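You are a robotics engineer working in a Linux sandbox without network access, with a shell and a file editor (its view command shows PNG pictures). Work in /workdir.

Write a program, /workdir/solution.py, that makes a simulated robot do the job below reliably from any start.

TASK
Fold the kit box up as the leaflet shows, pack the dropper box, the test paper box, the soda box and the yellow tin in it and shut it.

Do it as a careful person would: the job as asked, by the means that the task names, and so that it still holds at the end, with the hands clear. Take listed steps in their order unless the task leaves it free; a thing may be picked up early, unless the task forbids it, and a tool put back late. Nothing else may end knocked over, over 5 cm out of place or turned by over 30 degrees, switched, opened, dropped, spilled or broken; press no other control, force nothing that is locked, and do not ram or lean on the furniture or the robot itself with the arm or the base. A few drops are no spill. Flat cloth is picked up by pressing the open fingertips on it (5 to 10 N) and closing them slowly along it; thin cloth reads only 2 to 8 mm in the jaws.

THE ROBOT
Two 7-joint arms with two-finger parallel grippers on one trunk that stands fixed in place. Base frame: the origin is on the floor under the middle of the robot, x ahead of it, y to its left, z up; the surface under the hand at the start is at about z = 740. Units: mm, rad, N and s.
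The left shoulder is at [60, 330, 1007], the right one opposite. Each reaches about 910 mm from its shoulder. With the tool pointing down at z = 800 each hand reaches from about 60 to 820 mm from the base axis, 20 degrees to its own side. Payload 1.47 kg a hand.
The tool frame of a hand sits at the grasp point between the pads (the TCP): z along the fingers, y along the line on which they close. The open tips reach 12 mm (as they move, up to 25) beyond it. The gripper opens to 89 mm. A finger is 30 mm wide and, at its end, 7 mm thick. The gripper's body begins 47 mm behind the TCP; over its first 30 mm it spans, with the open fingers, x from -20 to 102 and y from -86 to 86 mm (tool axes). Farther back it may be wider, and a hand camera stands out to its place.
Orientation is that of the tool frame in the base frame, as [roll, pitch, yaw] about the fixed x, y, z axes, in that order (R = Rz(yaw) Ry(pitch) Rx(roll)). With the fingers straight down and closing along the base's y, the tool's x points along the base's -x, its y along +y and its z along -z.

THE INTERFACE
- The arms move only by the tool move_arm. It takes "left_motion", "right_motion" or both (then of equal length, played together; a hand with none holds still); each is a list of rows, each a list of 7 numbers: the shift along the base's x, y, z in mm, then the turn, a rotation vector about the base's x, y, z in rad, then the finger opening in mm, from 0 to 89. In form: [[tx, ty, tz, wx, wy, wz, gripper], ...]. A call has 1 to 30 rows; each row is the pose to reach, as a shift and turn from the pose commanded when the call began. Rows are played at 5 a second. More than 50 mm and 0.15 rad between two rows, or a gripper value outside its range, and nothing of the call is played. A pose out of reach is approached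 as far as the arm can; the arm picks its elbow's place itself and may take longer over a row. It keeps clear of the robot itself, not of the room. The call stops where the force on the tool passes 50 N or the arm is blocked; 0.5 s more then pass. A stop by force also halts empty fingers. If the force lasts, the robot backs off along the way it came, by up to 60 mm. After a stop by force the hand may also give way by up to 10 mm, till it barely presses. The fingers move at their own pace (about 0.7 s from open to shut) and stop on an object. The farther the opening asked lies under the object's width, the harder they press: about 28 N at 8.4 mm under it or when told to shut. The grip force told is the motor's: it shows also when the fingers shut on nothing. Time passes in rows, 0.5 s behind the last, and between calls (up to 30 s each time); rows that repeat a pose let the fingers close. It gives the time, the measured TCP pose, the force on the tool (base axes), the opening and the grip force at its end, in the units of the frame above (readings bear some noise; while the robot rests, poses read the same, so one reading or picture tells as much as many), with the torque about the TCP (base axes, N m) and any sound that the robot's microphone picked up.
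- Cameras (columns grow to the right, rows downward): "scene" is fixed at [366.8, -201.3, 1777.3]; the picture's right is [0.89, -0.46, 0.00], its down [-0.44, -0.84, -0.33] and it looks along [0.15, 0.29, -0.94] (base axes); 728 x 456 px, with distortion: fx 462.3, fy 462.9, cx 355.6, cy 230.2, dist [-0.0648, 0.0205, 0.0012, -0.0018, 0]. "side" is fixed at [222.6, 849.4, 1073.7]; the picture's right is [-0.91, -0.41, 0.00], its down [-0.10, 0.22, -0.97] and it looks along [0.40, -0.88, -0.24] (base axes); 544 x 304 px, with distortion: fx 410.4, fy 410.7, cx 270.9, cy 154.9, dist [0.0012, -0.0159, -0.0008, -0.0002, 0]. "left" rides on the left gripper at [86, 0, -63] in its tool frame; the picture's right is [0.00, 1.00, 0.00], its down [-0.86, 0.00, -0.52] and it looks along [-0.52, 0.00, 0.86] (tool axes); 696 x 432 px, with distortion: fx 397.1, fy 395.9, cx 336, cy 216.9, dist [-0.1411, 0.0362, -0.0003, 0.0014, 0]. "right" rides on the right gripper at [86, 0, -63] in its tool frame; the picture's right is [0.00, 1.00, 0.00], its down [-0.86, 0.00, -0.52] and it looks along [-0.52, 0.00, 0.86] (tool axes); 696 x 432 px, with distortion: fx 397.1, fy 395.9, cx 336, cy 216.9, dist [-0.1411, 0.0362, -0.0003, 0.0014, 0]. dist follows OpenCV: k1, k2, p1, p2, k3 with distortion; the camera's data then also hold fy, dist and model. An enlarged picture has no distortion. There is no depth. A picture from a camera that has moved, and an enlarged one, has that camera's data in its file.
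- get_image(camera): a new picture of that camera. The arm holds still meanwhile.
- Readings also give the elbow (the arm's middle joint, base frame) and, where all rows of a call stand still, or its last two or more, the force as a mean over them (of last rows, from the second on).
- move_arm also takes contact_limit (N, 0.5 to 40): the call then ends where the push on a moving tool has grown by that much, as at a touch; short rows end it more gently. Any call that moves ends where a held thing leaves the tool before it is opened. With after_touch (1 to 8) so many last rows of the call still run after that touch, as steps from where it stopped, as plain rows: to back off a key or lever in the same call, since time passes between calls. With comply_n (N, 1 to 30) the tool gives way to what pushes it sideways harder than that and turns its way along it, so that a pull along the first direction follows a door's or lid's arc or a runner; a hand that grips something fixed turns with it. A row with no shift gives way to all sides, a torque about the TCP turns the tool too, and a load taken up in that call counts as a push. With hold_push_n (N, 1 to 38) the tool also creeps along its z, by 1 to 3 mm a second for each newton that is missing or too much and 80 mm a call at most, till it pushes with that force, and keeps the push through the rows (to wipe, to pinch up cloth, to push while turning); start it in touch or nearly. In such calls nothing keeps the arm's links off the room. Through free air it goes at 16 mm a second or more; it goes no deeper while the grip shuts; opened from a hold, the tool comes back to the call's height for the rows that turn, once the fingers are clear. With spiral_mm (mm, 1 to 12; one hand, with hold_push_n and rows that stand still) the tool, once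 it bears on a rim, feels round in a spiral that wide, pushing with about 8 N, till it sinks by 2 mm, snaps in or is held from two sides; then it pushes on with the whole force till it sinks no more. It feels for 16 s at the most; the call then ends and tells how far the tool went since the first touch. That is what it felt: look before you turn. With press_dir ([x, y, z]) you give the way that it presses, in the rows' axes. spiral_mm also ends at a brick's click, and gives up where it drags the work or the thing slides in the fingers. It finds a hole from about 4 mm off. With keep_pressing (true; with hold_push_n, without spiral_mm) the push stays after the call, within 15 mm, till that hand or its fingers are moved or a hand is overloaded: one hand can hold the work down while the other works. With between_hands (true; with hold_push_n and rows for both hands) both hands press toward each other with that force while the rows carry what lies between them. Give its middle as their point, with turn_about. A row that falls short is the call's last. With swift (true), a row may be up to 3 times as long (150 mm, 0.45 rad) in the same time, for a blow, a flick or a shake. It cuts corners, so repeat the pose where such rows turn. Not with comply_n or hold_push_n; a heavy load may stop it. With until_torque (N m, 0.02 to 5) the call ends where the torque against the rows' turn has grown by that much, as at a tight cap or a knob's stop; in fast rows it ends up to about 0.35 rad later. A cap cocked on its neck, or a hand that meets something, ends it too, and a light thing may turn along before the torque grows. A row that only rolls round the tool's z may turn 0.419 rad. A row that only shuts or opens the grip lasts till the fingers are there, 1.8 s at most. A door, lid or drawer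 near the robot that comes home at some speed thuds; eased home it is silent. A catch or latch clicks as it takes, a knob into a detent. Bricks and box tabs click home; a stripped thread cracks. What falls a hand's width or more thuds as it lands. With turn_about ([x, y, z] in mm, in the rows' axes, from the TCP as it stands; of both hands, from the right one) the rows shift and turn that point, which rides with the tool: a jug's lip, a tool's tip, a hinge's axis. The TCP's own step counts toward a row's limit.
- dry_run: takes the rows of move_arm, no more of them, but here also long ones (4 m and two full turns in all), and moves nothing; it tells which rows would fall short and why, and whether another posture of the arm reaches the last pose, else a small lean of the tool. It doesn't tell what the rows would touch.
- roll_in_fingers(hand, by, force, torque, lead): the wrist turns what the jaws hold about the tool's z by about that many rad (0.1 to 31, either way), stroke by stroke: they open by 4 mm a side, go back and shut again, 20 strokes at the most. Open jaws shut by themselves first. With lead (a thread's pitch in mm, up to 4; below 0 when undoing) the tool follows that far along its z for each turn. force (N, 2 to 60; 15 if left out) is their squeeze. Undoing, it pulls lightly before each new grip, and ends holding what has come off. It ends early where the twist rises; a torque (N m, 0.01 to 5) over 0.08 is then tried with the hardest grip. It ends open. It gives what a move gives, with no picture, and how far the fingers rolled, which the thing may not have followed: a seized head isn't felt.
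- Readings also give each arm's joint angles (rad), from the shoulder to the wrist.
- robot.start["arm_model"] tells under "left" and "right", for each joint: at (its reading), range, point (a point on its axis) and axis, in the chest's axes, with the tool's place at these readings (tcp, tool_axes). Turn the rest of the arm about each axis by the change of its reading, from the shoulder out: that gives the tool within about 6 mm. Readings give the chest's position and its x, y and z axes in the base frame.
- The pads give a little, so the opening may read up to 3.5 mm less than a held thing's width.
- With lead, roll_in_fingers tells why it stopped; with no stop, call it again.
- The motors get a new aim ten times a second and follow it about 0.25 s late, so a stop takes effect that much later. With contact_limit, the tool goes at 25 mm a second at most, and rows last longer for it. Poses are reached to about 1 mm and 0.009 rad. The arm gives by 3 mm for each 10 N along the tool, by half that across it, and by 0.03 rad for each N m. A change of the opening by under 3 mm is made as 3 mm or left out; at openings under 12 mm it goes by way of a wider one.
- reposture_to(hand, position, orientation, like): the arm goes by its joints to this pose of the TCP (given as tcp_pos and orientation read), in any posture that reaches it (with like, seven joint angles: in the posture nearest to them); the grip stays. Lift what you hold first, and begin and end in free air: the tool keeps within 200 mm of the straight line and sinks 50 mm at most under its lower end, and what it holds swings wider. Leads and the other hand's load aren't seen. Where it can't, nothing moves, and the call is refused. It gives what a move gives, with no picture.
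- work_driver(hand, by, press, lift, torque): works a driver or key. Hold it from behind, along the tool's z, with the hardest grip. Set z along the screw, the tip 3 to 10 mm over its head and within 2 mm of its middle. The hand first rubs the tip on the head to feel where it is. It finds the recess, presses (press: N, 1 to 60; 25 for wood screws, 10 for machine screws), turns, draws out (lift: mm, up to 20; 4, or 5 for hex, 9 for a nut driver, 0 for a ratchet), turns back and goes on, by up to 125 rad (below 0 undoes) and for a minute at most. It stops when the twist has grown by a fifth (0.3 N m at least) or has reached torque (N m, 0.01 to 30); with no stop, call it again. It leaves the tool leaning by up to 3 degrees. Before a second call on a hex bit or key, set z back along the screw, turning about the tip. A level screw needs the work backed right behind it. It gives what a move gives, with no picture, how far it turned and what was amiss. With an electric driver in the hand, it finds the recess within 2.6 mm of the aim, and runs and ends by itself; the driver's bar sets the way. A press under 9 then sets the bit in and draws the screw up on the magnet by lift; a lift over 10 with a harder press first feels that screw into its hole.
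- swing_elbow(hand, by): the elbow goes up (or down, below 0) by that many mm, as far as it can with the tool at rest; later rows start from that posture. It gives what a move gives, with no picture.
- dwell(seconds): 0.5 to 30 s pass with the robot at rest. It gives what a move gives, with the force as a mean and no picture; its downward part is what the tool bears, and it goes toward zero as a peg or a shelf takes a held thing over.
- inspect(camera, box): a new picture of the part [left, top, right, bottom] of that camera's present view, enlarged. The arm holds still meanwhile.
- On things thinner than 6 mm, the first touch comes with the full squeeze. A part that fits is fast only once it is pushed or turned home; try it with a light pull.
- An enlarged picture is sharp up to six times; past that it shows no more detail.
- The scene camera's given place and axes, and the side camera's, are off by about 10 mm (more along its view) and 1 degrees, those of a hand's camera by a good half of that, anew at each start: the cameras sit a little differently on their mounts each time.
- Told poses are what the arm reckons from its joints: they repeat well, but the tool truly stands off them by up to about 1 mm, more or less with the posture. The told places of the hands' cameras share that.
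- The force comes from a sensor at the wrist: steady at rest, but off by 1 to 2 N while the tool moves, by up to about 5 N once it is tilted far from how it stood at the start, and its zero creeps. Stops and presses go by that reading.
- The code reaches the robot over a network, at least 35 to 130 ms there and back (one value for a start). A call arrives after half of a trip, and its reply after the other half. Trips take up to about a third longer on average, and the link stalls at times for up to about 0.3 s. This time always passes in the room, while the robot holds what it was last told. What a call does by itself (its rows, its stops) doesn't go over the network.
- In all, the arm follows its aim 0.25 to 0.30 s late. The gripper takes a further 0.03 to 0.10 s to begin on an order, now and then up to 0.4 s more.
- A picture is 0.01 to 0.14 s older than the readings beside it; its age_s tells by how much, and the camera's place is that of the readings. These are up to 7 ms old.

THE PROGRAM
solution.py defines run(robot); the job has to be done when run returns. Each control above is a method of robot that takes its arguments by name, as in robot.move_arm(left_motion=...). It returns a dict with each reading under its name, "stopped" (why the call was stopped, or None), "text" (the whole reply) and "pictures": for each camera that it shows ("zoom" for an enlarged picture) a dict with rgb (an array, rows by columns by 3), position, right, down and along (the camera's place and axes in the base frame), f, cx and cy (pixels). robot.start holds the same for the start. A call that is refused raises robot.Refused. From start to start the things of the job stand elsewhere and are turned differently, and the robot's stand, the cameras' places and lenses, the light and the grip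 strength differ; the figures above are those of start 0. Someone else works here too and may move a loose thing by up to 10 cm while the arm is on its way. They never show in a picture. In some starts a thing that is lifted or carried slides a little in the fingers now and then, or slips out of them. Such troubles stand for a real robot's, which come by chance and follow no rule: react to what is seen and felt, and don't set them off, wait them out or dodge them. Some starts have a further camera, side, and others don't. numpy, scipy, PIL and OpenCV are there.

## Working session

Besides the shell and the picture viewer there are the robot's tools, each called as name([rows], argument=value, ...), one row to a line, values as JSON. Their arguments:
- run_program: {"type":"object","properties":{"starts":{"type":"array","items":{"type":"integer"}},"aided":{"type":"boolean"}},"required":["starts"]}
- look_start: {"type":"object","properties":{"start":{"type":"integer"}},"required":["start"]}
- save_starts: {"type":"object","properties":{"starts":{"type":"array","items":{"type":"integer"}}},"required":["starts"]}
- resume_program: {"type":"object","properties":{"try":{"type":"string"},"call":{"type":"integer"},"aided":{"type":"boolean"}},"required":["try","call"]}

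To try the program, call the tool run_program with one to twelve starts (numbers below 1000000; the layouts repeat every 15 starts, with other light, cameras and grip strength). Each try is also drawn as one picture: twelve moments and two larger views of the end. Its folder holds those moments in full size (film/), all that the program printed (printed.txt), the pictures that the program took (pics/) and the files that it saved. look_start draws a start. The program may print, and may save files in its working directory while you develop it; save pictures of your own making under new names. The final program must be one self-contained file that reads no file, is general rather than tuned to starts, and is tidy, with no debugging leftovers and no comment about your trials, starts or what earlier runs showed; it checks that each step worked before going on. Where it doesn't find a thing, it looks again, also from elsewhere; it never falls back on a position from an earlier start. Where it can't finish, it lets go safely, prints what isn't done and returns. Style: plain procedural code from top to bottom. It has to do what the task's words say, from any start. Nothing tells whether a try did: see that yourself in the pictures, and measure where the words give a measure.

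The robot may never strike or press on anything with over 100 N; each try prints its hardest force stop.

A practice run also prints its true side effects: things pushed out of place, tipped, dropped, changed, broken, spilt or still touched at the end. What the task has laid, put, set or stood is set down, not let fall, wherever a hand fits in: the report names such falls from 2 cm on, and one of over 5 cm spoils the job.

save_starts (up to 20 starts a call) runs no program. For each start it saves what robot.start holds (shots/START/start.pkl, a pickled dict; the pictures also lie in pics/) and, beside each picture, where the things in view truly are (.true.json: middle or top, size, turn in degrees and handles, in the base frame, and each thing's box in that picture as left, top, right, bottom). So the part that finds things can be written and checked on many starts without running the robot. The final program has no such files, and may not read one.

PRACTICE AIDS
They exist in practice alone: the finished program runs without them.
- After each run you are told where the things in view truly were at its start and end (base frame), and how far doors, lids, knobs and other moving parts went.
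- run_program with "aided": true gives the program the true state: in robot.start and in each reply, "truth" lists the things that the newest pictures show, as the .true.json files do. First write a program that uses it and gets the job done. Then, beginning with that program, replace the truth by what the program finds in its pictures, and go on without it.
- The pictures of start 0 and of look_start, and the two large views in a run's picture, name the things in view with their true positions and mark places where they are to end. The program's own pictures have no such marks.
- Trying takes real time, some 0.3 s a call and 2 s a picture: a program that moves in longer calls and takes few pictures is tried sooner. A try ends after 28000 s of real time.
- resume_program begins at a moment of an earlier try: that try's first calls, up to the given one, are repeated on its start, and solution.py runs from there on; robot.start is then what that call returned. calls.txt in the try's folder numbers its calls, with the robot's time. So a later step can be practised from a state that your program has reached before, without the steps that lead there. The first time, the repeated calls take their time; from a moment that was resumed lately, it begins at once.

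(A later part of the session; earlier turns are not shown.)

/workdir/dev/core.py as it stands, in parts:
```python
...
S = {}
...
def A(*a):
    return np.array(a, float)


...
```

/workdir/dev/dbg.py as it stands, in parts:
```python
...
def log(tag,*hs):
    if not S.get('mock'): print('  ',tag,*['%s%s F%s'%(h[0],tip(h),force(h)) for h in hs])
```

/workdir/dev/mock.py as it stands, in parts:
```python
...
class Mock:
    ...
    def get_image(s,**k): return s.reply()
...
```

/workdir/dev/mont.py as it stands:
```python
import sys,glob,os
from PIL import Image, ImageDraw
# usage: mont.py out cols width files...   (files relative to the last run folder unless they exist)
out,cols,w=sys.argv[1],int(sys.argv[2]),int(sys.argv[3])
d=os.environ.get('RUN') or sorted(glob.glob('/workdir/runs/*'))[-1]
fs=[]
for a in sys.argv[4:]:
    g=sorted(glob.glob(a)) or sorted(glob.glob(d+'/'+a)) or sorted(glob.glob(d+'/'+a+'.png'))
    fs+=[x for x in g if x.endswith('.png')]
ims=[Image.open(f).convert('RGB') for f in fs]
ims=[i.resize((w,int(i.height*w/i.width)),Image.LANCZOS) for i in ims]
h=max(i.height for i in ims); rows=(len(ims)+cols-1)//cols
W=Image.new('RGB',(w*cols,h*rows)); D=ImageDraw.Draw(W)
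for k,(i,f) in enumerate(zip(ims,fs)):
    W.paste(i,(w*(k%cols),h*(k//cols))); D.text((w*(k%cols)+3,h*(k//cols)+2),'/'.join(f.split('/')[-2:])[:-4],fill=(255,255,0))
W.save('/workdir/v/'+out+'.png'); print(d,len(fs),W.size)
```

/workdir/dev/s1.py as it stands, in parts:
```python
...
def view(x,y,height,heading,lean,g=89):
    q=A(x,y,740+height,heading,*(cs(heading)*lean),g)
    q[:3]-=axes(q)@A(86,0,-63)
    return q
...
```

run_program(starts=[6], aided=true)

```text
start 6: the program ran to its end; ended at 22 s after 13 calls; force stops 0; side effects: none; picture: runs/030_start6/film.png
truly, at the start (base frame, mm): kit box middle [619.0, 162.0, 741.0], turned 145.0 degrees; dropper box middle [557.0, -244.0, 750.0], turned -110.0 degrees; kit box inside top [618.0, 161.0, 743.0], turned 145.0 degrees; test paper box middle [541.0, 363.0, 749.0], turned -152.0 degrees; soda box middle [746.0, -143.0, 750.0], turned 113.0 degrees; yellow tin middle [727.0, 409.0, 749.0], turned -132.0 degrees; kit box lid flap middle [436.0, -96.0, 741.0], turned to 0.0 degrees (shut 90.0, open 0.0); kit box lid middle [494.0, -14.0, 741.0], turned to 0.0 degrees (shut 90.0, open 0.0); kit box left lid wing middle [570.0, -72.0, 741.0], turned to 0.0 degrees (shut 90.0, open 0.0); kit box right lid wing middle [414.0, 39.0, 741.0], turned to 0.0 degrees (shut 90.0, open 0.0); clothes peg middle [495.0, 606.0, 745.0], turned -70.0 degrees; kit box back wall middle [555.0, 72.0, 741.0], turned to -0.0 degrees (shut 90.0, open 0.0); kit box left back ear middle [642.0, 12.0, 741.0], turned to 0.0 degrees (shut 90.0, open 0.0); kit box right back ear middle [469.0, 134.0, 741.0], turned to 0.0 degrees (shut 90.0, open 0.0); peg pot middle [610.0, 591.0, 760.0], turned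 -90.0 degrees; silica gel tin middle [495.0, -461.0, 746.0], turned -90.0 degrees
truly, at the end (base frame, mm): kit box middle [619.0, 162.0, 741.0], turned 145.0 degrees; dropper box middle [557.0, -244.0, 750.0], turned -110.0 degrees; kit box inside top [618.0, 161.0, 743.0], turned 145.0 degrees; test paper box middle [541.0, 363.0, 749.0], turned -152.0 degrees; soda box middle [746.0, -143.0, 750.0], turned 113.0 degrees; yellow tin middle [727.0, 409.0, 749.0], turned -132.0 degrees; kit box inner wall middle [715.0, 297.0, 741.0], turned to 0.0 degrees (shut 90.0, open 0.0); kit box wall top middle [699.0, 275.0, 741.0], turned to -0.0 degrees (shut 90.0, open 0.0); kit box right front ear middle [598.0, 315.0, 741.0], turned to -0.0 degrees (shut 90.0, open 0.0); kit box front wall middle [683.0, 253.0, 741.0], turned to -0.0 degrees (shut 90.0, open 0.0); kit box left back ear middle [642.0, 12.0, 741.0], turned to 0.0 degrees (shut 90.0, open 0.0); kit box left lid wing middle [570.0, -72.0, 741.0], turned to 0.0 degrees (shut 90.0, open 0.0); peg pot middle [610.0, 591.0, 760.0], turned -90.0 degrees; kit box left front ear middle [770.0, 193.0, 741.0], turned to -0.0 degrees (shut 90.0, open 0.0); kit box left side middle [705.0, 101.0, 741.0], turned to 0.0 degrees (shut 90.0, open 0.0); kit box right side middle [533.0, 224.0, 741.0], turned to 0.0 degrees (shut 90.0, open 0.0)
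truly, parts that move: kit box lid flap turns from 90 (shut) to 0 (open) degrees: 0 at the start, 0 to 0 on the way, 0 at the end; kit box lid turns from 90 (shut) to 0 (open) degrees: 0 at the start, 0 to 0 on the way, 0 at the end; kit box left lid wing turns from 90 (shut) to 0 (open) degrees: 0 at the start, 0 to 0 on the way, 0 at the end; kit box right lid wing turns from 90 (shut) to 0 (open) degrees: 0 at the start, 0 to 0 on the way, 0 at the end; kit box back wall turns from 90 (shut) to 0 (open) degrees: -0 at the start, -0 to -0 on the way, -0 at the end; kit box left back ear turns from 90 (shut) to 0 (open) degrees: 0 at the start, 0 to 0 on the way, 0 at the end; kit box right back ear turns from 90 (shut) to 0 (open) degrees: 0 at the start, 0 to 0 on the way, 0 at the end; kit box right side turns from 90 (shut) to 0 (open) degrees: 0 at the start, 0 to 0 on the way, 0 at the end
21.8
```

```bash
cd /workdir && ls runs/030_start6/pics | grep png | tr '\n' ' '; python dev/mont.py out 3 600 'pics/*.png'
```

```text
000_left.png 000_right.png 000_scene.png 000_side.png 003_left.png 004_right.png 006_left.png 007_right.png 011_left.png 012_right.png 014_left.png 015_right.png /workdir/runs/030_start6 12 (1800, 1500)
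```

View /workdir/v/out.png

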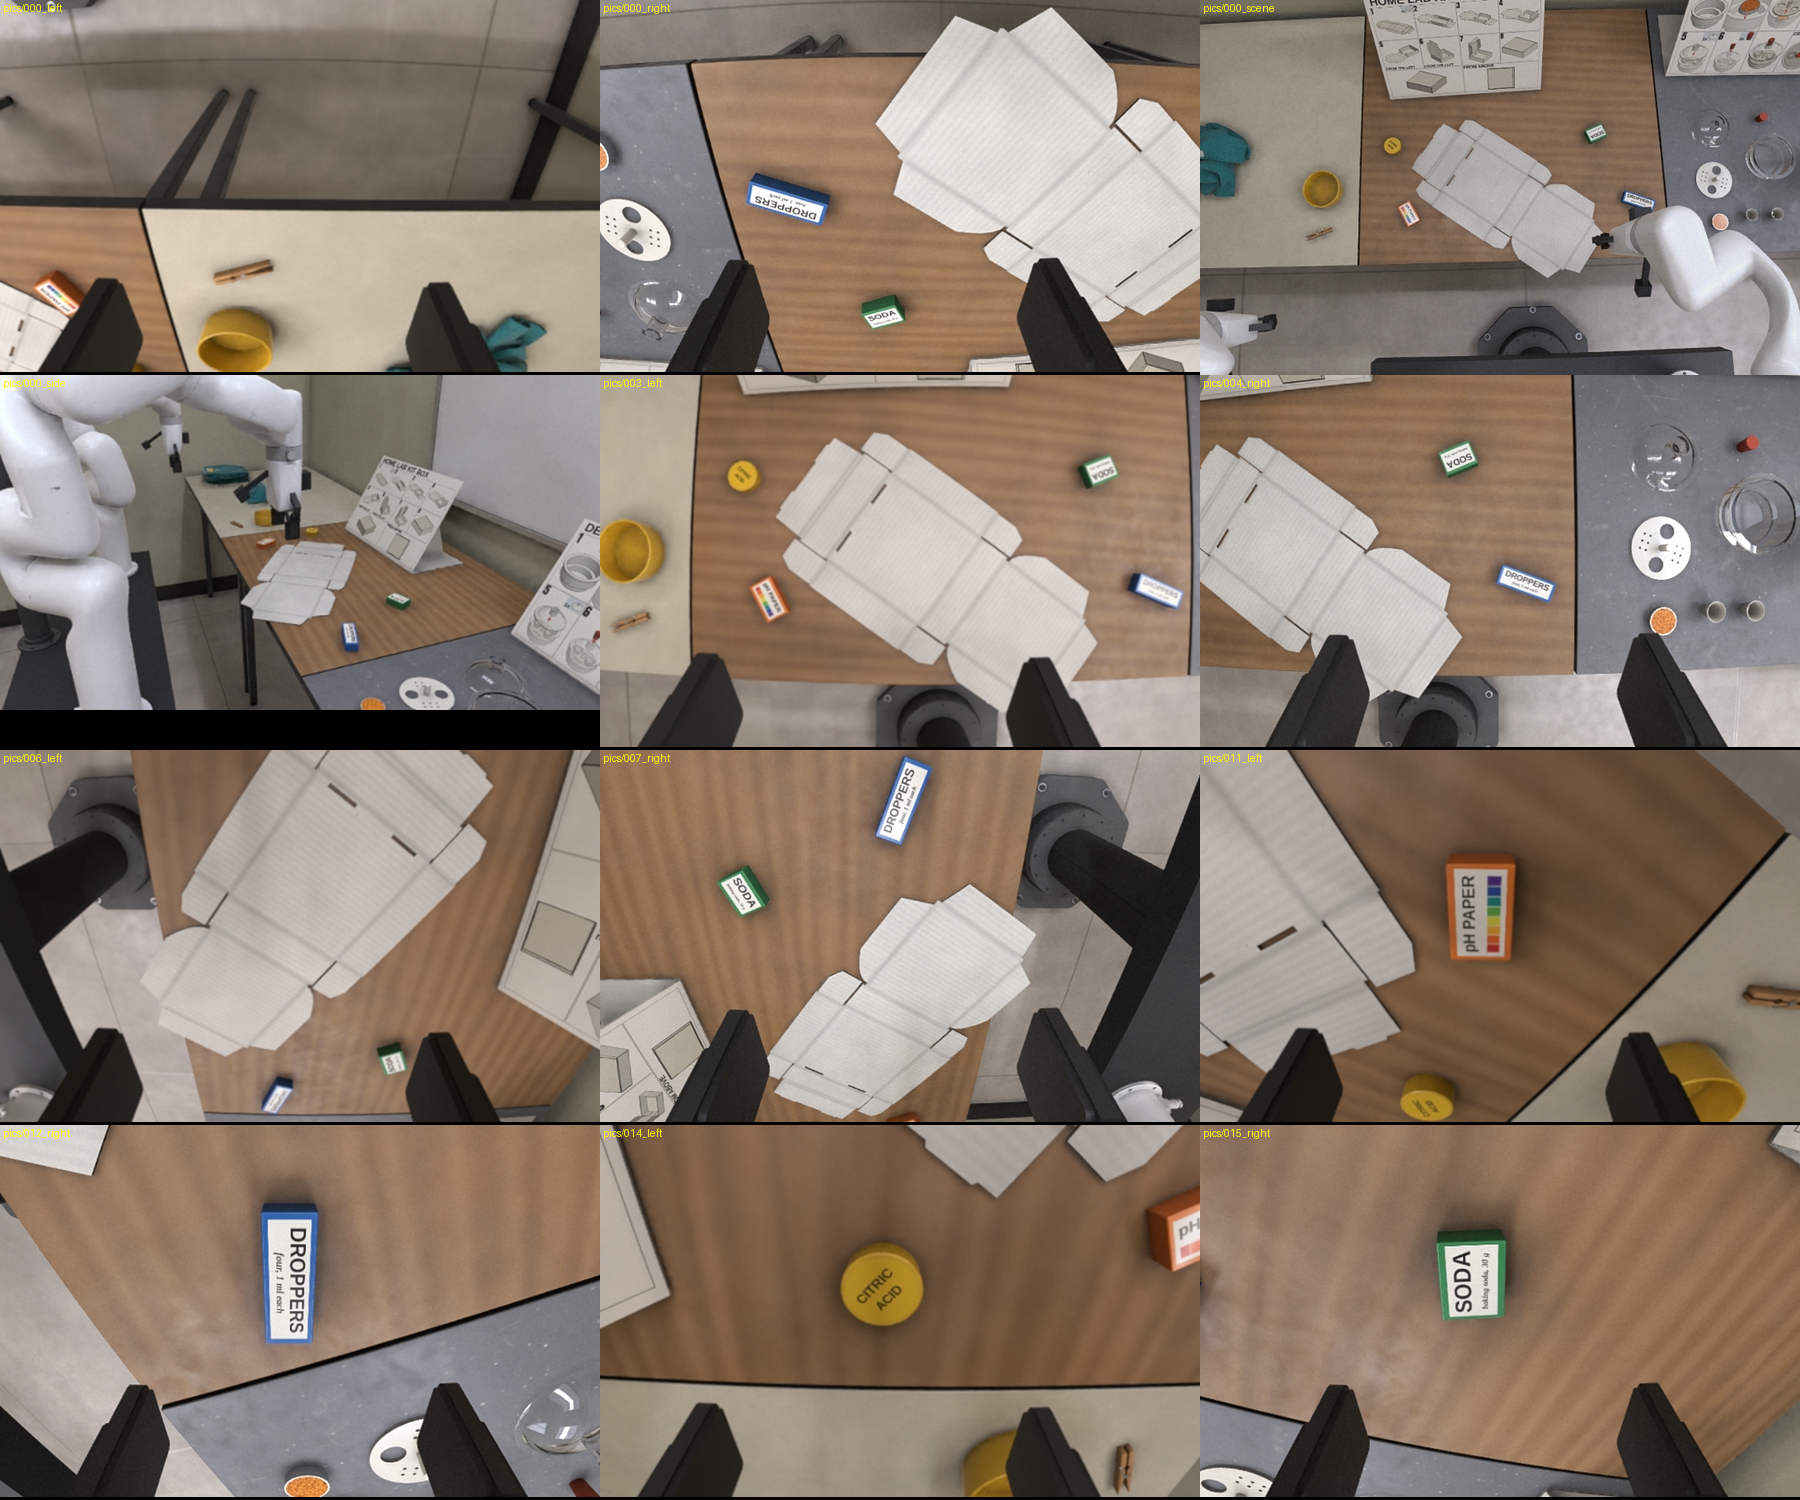

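run_program(starts=[2,3,4,12], aided=true)

```text
start 2: the program ran to its end; ended at 22 s after 13 calls; force stops 0; side effects: none; picture: runs/031_start2/film.png
truly, at the start (base frame, mm): kit box middle [500.0, 9.0, 741.0], turned 153.0 degrees; dropper box middle [622.0, -401.0, 750.0], turned -53.0 degrees; kit box inside top [499.0, 8.0, 743.0], turned 153.0 degrees; test paper box middle [538.0, 276.0, 749.0], turned 130.0 degrees; soda box middle [670.0, -293.0, 750.0], turned 52.0 degrees; yellow tin middle [722.0, 227.0, 749.0], turned -89.0 degrees; kit box right front ear middle [456.0, 157.0, 741.0], turned to -0.0 degrees (shut 90.0, open 0.0); kit box right side middle [405.0, 57.0, 741.0], turned to 0.0 degrees (shut 90.0, open 0.0); kit box front wall middle [550.0, 108.0, 741.0], turned to -0.0 degrees (shut 90.0, open 0.0); kit box wall top middle [562.0, 133.0, 741.0], turned to -0.0 degrees (shut 90.0, open 0.0); kit box lid middle [403.0, -184.0, 741.0], turned to -0.0 degrees (shut 90.0, open 0.0); kit box inner wall middle [574.0, 157.0, 741.0], turned to -0.0 degrees (shut 90.0, open 0.0); kit box left lid wing middle [486.0, -230.0, 741.0], turned to 0.0 degrees (shut 90.0, open 0.0); kit box lid flap middle [357.0, -274.0, 741.0], turned to 0.0 degrees (shut 90.0, open 0.0); kit box back wall middle [450.0, -90.0, 741.0], turned to -0.0 degrees (shut 90.0, open 0.0); kit box right lid wing middle [316.0, -144.0, 741.0], turned to 0.0 degrees (shut 90.0, open 0.0)
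truly, at the end (base frame, mm): kit box middle [500.0, 9.0, 741.0], turned 153.0 degrees; dropper box middle [622.0, -401.0, 750.0], turned -53.0 degrees; kit box inside top [499.0, 8.0, 743.0], turned 153.0 degrees; test paper box middle [538.0, 276.0, 749.0], turned 130.0 degrees; soda box middle [670.0, -293.0, 750.0], turned 52.0 degrees; yellow tin middle [722.0, 227.0, 749.0], turned -89.0 degrees; kit box inner wall middle [574.0, 157.0, 741.0], turned to -0.0 degrees (shut 90.0, open 0.0); kit box left front ear middle [645.0, 62.0, 741.0], turned to -0.0 degrees (shut 90.0, open 0.0); kit box wall top middle [562.0, 133.0, 741.0], turned to -0.0 degrees (shut 90.0, open 0.0); kit box left lid wing middle [486.0, -230.0, 741.0], turned to 0.0 degrees (shut 90.0, open 0.0); kit box left back ear middle [544.0, -137.0, 741.0], turned to 0.0 degrees (shut 90.0, open 0.0); kit box front wall middle [550.0, 108.0, 741.0], turned to -0.0 degrees (shut 90.0, open 0.0); leaflet middle [835.0, -77.0, 873.0], turned -91.0 degrees; peg pot middle [560.0, 441.0, 760.0], turned -90.0 degrees; kit box left side middle [594.0, -38.0, 741.0], turned to -0.0 degrees (shut 90.0, open 0.0); kit box right front ear middle [456.0, 157.0, 741.0], turned to -0.0 degrees (shut 90.0, open 0.0)
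truly, parts that move: kit box right front ear turns from 90 (shut) to 0 (open) degrees: -0 at the start, -0 to -0 on the way, -0 at the end; kit box right side turns from 90 (shut) to 0 (open) degrees: 0 at the start, 0 to 0 on the way, 0 at the end; kit box front wall turns from 90 (shut) to 0 (open) degrees: -0 at the start, -0 to -0 on the way, -0 at the end; kit box wall top turns from 90 (shut) to 0 (open) degrees: -0 at the start, -0 to -0 on the way, -0 at the end; kit box lid turns from 90 (shut) to 0 (open) degrees: -0 at the start, -0 to -0 on the way, -0 at the end; kit box inner wall turns from 90 (shut) to 0 (open) degrees: -0 at the start, -0 to -0 on the way, -0 at the end; kit box left lid wing turns from 90 (shut) to 0 (open) degrees: 0 at the start, 0 to 0 on the way, 0 at the end; kit box lid flap turns from 90 (shut) to 0 (open) degrees: 0 at the start, 0 to 0 on the way, 0 at the end
21.5

start 3: the program ran to its end; ended at 19 s after 12 calls; force stops 0; side effects: none; picture: runs/031_start3/film.png
truly, at the start (base frame, mm): kit box middle [546.0, -1.0, 741.0], turned 17.0 degrees; dropper box middle [813.0, -287.0, 750.0], turned 89.0 degrees; kit box inside top [545.0, 0.0, 743.0], turned 17.0 degrees; test paper box middle [657.0, 230.0, 749.0], turned 116.0 degrees; soda box middle [547.0, -315.0, 750.0], turned 31.0 degrees; yellow tin middle [630.0, 339.0, 749.0], turned -72.0 degrees; kit box left lid wing middle [391.0, 181.0, 741.0], turned to 0.0 degrees (shut 90.0, open 0.0); kit box lid middle [483.0, 206.0, 741.0], turned to -0.0 degrees (shut 90.0, open 0.0); kit box lid flap middle [454.0, 302.0, 741.0], turned to 0.0 degrees (shut 90.0, open 0.0); kit box left back ear middle [413.0, 73.0, 741.0],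 turned to 0.0 degrees (shut 90.0, open 0.0); kit box back wall middle [514.0, 105.0, 741.0], turned to -0.0 degrees (shut 90.0, open 0.0); kit box right lid wing middle [573.0, 236.0, 741.0], turned to 0.0 degrees (shut 90.0, open 0.0); kit box left front ear middle [477.0, -140.0, 741.0], turned to -0.0 degrees (shut 90.0, open 0.0); kit box right back ear middle [615.0, 135.0, 741.0], turned to 0.0 degrees (shut 90.0, open 0.0); kit box left side middle [445.0, -32.0, 741.0], turned to 0.0 degrees (shut 90.0, open 0.0); kit box inner wall middle [594.0, -159.0, 741.0], turned to 0.0 degrees (shut 90.0, open 0.0)
truly, at the end (base frame, mm): kit box middle [546.0, -1.0, 741.0], turned 17.0 degrees; dropper box middle [813.0, -287.0, 750.0], turned 89.0 degrees; kit box inside top [545.0, 0.0, 743.0], turned 17.0 degrees; test paper box middle [657.0, 230.0, 749.0], turned 116.0 degrees; soda box middle [547.0, -315.0, 750.0], turned 31.0 degrees; yellow tin middle [630.0, 339.0, 749.0], turned -72.0 degrees; kit box right lid wing middle [573.0, 236.0, 741.0], turned to 0.0 degrees (shut 90.0, open 0.0); kit box inner wall middle [594.0, -159.0, 741.0], turned to 0.0 degrees (shut 90.0, open 0.0); kit box lid flap middle [454.0, 302.0, 741.0], turned to 0.0 degrees (shut 90.0, open 0.0); kit box wall top middle [586.0, -134.0, 741.0], turned to -0.0 degrees (shut 90.0, open 0.0); kit box left front ear middle [477.0, -140.0, 741.0], turned to -0.0 degrees (shut 90.0, open 0.0); peg pot middle [610.0, 541.0, 760.0], turned -90.0 degrees; kit box lid middle [483.0, 206.0, 741.0], turned to -0.0 degrees (shut 90.0, open 0.0); silica gel tin middle [495.0, -511.0, 746.0], turned -90.0 degrees; crucible shelf middle [610.0, -511.0, 754.0], turned -20.0 degrees; kit box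 right back ear middle [615.0, 135.0, 741.0], turned to 0.0 degrees (shut 90.0, open 0.0)
truly, parts that move: kit box left lid wing turns from 90 (shut) to 0 (open) degrees: 0 at the start, 0 to 0 on the way, 0 at the end; kit box lid turns from 90 (shut) to 0 (open) degrees: -0 at the start, -0 to -0 on the way, -0 at the end; kit box lid flap turns from 90 (shut) to 0 (open) degrees: 0 at the start, 0 to 0 on the way, 0 at the end; kit box left back ear turns from 90 (shut) to 0 (open) degrees: 0 at the start, 0 to 0 on the way, 0 at the end; kit box back wall turns from 90 (shut) to 0 (open) degrees: -0 at the start, -0 to -0 on the way, -0 at the end; kit box right lid wing turns from 90 (shut) to 0 (open) degrees: 0 at the start, 0 to 0 on the way, 0 at the end; kit box left front ear turns from 90 (shut) to 0 (open) degrees: -0 at the start, -0 to -0 on the way, -0 at the end; kit box right back ear turns from 90 (shut) to 0 (open) degrees: 0 at the start, 0 to 0 on the way, 0 at the end
19.0

start 4: the program ran to its end; ended at 22 s after 13 calls; force stops 0; side effects: none; picture: runs/031_start4/film.png
truly, at the start (base frame, mm): kit box middle [606.0, 70.0, 741.0], turned 174.0 degrees; dropper box middle [648.0, -390.0, 750.0], turned 141.0 degrees; kit box inside top [606.0, 68.0, 743.0], turned 174.0 degrees; test paper box middle [811.0, 211.0, 749.0], turned -107.0 degrees; soda box middle [786.0, -47.0, 750.0], turned 138.0 degrees; yellow tin middle [492.0, 278.0, 749.0], turned -19.0 degrees; kit box right lid wing middle [486.0, -138.0, 741.0], turned to 0.0 degrees (shut 90.0, open 0.0); kit box right back ear middle [489.0, -28.0, 741.0], turned to 0.0 degrees (shut 90.0, open 0.0); kit box lid middle [582.0, -145.0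, 741.0], turned to 0.0 degrees (shut 90.0, open 0.0); kit box lid flap middle [571.0, -246.0, 741.0], turned to 0.0 degrees (shut 90.0, open 0.0); kit box right front ear middle [513.0, 193.0, 741.0], turned to -0.0 degrees (shut 90.0, open 0.0); kit box back wall middle [593.0, -40.0, 741.0], turned to -0.0 degrees (shut 90.0, open 0.0); kit box right side middle [501.0, 81.0, 741.0], turned to 0.0 degrees (shut 90.0, open 0.0); kit box left lid wing middle [676.0, -159.0, 741.0], turned to 0.0 degrees (shut 90.0, open 0.0); kit box wall top middle [621.0, 207.0, 741.0], turned to -0.0 degrees (shut 90.0, open 0.0); kit box front wall middle [618.0, 180.0, 741.0], turned to -0.0 degrees (shut 90.0, open 0.0)
truly, at the end (base frame, mm): kit box middle [606.0, 70.0, 741.0], turned 174.0 degrees; dropper box middle [648.0, -390.0, 750.0], turned 141.0 degrees; kit box inside top [606.0, 68.0, 743.0], turned 174.0 degrees; test paper box middle [811.0, 211.0, 749.0], turned -107.0 degrees; soda box middle [786.0, -47.0, 750.0], turned 138.0 degrees; yellow tin middle [492.0, 278.0, 749.0], turned -19.0 degrees; kit box right front ear middle [513.0, 193.0, 741.0], turned to -0.0 degrees (shut 90.0, open 0.0); kit box left back ear middle [698.0, -52.0, 741.0], turned to 0.0 degrees (shut 90.0, open 0.0); kit box left side middle [711.0, 58.0, 741.0], turned to 0.0 degrees (shut 90.0, open 0.0); kit box inner wall middle [624.0, 234.0, 741.0], turned to 0.0 degrees (shut 90.0, open 0.0); kit box wall top middle [621.0, 207.0, 741.0], turned to -0.0 degrees (shut 90.0, open 0.0); kit box left lid wing middle [676.0, -159.0, 741.0], turned to 0.0 degrees (shut 90.0, open 0.0); kit box front wall middle [618.0, 180.0, 741.0], turned to -0.0 degrees (shut 90.0, open 0.0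); clothes peg middle [545.0, 456.0, 745.0], turned -70.0 degrees; kit box back wall middle [593.0, -40.0, 741.0], turned to -0.0 degrees (shut 90.0, open 0.0); kit box right side middle [501.0, 81.0, 741.0], turned to 0.0 degrees (shut 90.0, open 0.0)
truly, parts that move: kit box right lid wing turns from 90 (shut) to 0 (open) degrees: 0 at the start, 0 to 0 on the way, 0 at the end; kit box right back ear turns from 90 (shut) to 0 (open) degrees: 0 at the start, 0 to 0 on the way, 0 at the end; kit box lid turns from 90 (shut) to 0 (open) degrees: 0 at the start, 0 to 0 on the way, 0 at the end; kit box lid flap turns from 90 (shut) to 0 (open) degrees: 0 at the start, 0 to 0 on the way, 0 at the end; kit box right front ear turns from 90 (shut) to 0 (open) degrees: -0 at the start, -0 to -0 on the way, -0 at the end; kit box back wall turns from 90 (shut) to 0 (open) degrees: -0 at the start, -0 to -0 on the way, -0 at the end; kit box right side turns from 90 (shut) to 0 (open) degrees: 0 at the start, 0 to 0 on the way, 0 at the end; kit box left lid wing turns from 90 (shut) to 0 (open) degrees: 0 at the start, 0 to 0 on the way, 0 at the end
21.6

start 12: the program ran to its end; ended at 23 s after 13 calls; force stops 0; side effects: none; picture: runs/031_start12/film.png
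truly, at the start (base frame, mm): kit box middle [600.0, 23.0, 741.0], turned 19.0 degrees; dropper box middle [656.0, -242.0, 750.0], turned 168.0 degrees; kit box inside top [600.0, 24.0, 743.0], turned 19.0 degrees; test paper box middle [609.0, 367.0, 749.0], turned -87.0 degrees; soda box middle [738.0, -269.0, 750.0], turned -97.0 degrees; yellow tin middle [766.0, 243.0, 749.0], turned -81.0 degrees; small crucible middle [560.0, -641.0, 754.0], turned -90.0 degrees; small crucible middle [560.0, -711.0, 754.0], turned -90.0 degrees; silica gel tin middle [545.0, -561.0, 746.0], turned -90.0 degrees; kit box left lid wing middle [439.0, 200.0, 741.0], turned to 0.0 degrees (shut 90.0, open 0.0); kit box lid middle [531.0, 227.0, 741.0], turned to -0.0 degrees (shut 90.0, open 0.0); kit box left back ear middle [465.0, 93.0, 741.0], turned to 0.0 degrees (shut 90.0, open 0.0); kit box lid flap middle [499.0, 323.0, 741.0], turned to 0.0 degrees (shut 90.0, open 0.0); kit box back wall middle [565.0, 128.0, 741.0], turned to -0.0 degrees (shut 90.0, open 0.0); desiccator bowl middle [710.0, -701.0, 770.0], turned -90.0 degrees; crucible shelf middle [660.0, -561.0, 754.0], turned -20.0 degrees
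truly, at the end (base frame, mm): kit box middle [600.0, 23.0, 741.0], turned 19.0 degrees; dropper box middle [656.0, -242.0, 750.0], turned 168.0 degrees; kit box inside top [600.0, 24.0, 743.0], turned 19.0 degrees; test paper box middle [609.0, 367.0, 749.0], turned -87.0 degrees; soda box middle [738.0, -269.0, 750.0], turned -97.0 degrees; yellow tin middle [766.0, 243.0, 749.0], turned -81.0 degrees; kit box right back ear middle [665.0, 161.0, 741.0], turned to 0.0 degrees (shut 90.0, open 0.0); kit box right lid wing middle [620.0, 261.0, 741.0], turned to 0.0 degrees (shut 90.0, open 0.0); kit box inner wall middle [653.0, -134.0, 741.0], turned to 0.0 degrees (shut 90.0, open 0.0); kit box wall top middle [644.0, -108.0, 741.0], turned to -0.0 degrees (shut 90.0, open 0.0); kit box right side middle [700.0, 56.0, 741.0], turned to -0.0 degrees (shut 90.0, open 0.0); kit box front wall middle [636.0, -82.0, 741.0], turned to -0.0 degrees (shut 90.0, open 0.0); kit box right front ear middle [736.0, -50.0, 741.0], turned to -0.0 degrees (shut 90.0, open 0.0); kit box back wall middle [565.0, 128.0, 741.0], turned to -0.0 degrees (shut 90.0, open 0.0); kit box lid middle [531.0, 227.0, 741.0], turned to -0.0 degrees (shut 90.0, open 0.0); kit box left front ear middle [536.0, -118.0, 741.0], turned to -0.0 degrees (shut 90.0, open 0.0)
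truly, parts that move: kit box left lid wing turns from 90 (shut) to 0 (open) degrees: 0 at the start, 0 to 0 on the way, 0 at the end; kit box lid turns from 90 (shut) to 0 (open) degrees: -0 at the start, -0 to -0 on the way, -0 at the end; kit box left back ear turns from 90 (shut) to 0 (open) degrees: 0 at the start, 0 to 0 on the way, 0 at the end; kit box lid flap turns from 90 (shut) to 0 (open) degrees: 0 at the start, 0 to 0 on the way, 0 at the end; kit box back wall turns from 90 (shut) to 0 (open) degrees: -0 at the start, -0 to -0 on the way, -0 at the end; kit box left front ear turns from 90 (shut) to 0 (open) degrees: -0 at the start, -0 to -0 on the way, -0 at the end; kit box right lid wing turns from 90 (shut) to 0 (open) degrees: 0 at the start, 0 to 0 on the way, 0 at the end; kit box inner wall turns from 90 (shut) to 0 (open) degrees: 0 at the start, 0 to 0 on the way, 0 at the end
22.8
```

```bash
cd /workdir
cat > dev/see.py <<'E'


def look(hand):
    """A picture of a hand's camera."""
    picture = dict(S['robot'].get_image(camera=hand)['pictures'][hand], hand=hand)
    return prepare(picture)


def prepare(picture):
    rgb = np.asarray(picture['rgb'], np.float32)
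    picture['soft'] = cv2.GaussianBlur(rgb, (0, 0), 0.7)
    return picture


def camera(picture):
    """The camera's place and axes, corrected for the way it sits on its mount."""
    mount = S['mount'][picture['hand']]
    told = A(picture['right'], picture['down'], picture['along'])
    return A(*picture['position']) + mount[:3] @ told, Rotation.from_rotvec(np.radians(mount[3:])).as_matrix() @ told


def project(picture, points):
    """Pixels of points in the base frame; far outside the picture for those that are out of view."""
    centre, turn = camera(picture)
    x, y, z = np.moveaxis((points - centre) @ turn.T, -1, 0)
    z = np.maximum(z, 1e-3)
    x, y = x / z, y / z
    k1, k2, p1, p2, k3 = picture.get('dist', [0] * 5)
    r2 = np.minimum(x * x + y * y, 2)
    scale = 1 + k1 * r2 + k2 * r2 ** 2 + k3 * r2 ** 3
    x, y = x * scale + 2 * p1 * x * y + p2 * (r2 + 2 * x * x), y * scale + p1 * (r2 + 2 * y * y) + 2 * p2 * x * y
    return np.stack([picture['f'] * x + picture['cx'], picture.get('fy', picture['f']) * y + picture['cy']], -1)


def sample(image, pixels):
    """Values at a 2D array of pixels, NaN outside the picture."""
    x, y = np.clip(np.moveaxis(pixels, -1, 0), -9, 9999).astype(np.float32)
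    return cv2.remap(image, x, y, cv2.INTER_LINEAR, borderMode=cv2.BORDER_CONSTANT, borderValue=[np.nan] * 4)


def grid(x0, x1, y0, y1, step, z):
    x, y = np.meshgrid(np.arange(x0, x1, step), np.arange(y0, y1, step), indexing='ij')
    return np.dstack([x, y, np.full(x.shape, z)]).astype(float)
E
cat > dev/off.py <<'E'
"""offline helpers"""
import sys,pickle,glob,json,time,numpy as np,cv2
sys.path.insert(0,'/workdir/dev')
np.set_printoptions(precision=2,suppress=True,linewidth=200)
def load(*names):
    G={'cv2':cv2}
    exec(''.join(open('/workdir/dev/%s.py'%n).read() for n in ('core',)+names),G)
    G['S']['mount']={h:np.zeros(6) for h in('left','right')}
    return G
def surveys():
    for f in sorted(glob.glob('/workdir/runs/*/survey.pkl')):
        d=pickle.load(open(f,'rb')); d['name']=f.split('/')[-2]
        for e in d['log']: e['P']['hand']=e['cam']
        yield d
def true_pose(T):
    loc={'right side':(81.5,0),'left side':(-81.5,0),'front wall':(0,-86.6),'back wall':(0,86.5),'lid':(0,134.8),'lid flap':(0,297.4),'left lid wing':(-77,216.2),'right lid wing':(77,216.2),'wall top':(0,-134.8)}
    P=[(0,0)]; Q=[T['kit box']['centre'][:2]]
    for n,p in loc.items():
        if 'kit box '+n in T: P.append(p); Q.append(T['kit box '+n]['pivot'][:2])
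    P=np.array(P)@[1,1j]; Q=np.array(Q)@[1,1j]
    z=np.sum((Q-Q.mean())*np.conj(P-P.mean())); z/=abs(z); o=Q.mean()-z*P.mean()
    return np.array([o.real,o.imag,np.degrees(np.angle(z))])
def save(name,rows):
    im=np.vstack([np.hstack(r) for r in rows]); cv2.imwrite('/workdir/v/%s.png'%name,np.nan_to_num(im).clip(0,255).astype(np.uint8)[...,::-1]); print(im.shape)
E
cat > dev/t1.py <<'E'
from off import *
G=load('see'); globals().update(G)
rows=[]
for d in surveys():
    row=[]
    for e in d['log']:
        if e['tag']=='c':
            P=prepare(e['P']); X=grid(280,960,-560,560,2.5,742)
            im=sample(P['soft'],project(P,X))[::-1,::-1]
            row.append(im)
            L=np.log(np.nan_to_num(im)+4); row.append(np.dstack([128+200*(L[...,0]-L[...,1]),128+0*L[...,0],128+200*(L[...,2]-L[...,1])]))
    rows.append(row)
save('out',rows)
E
cd dev && python t1.py
```

```text
(1360, 1792, 3)
```

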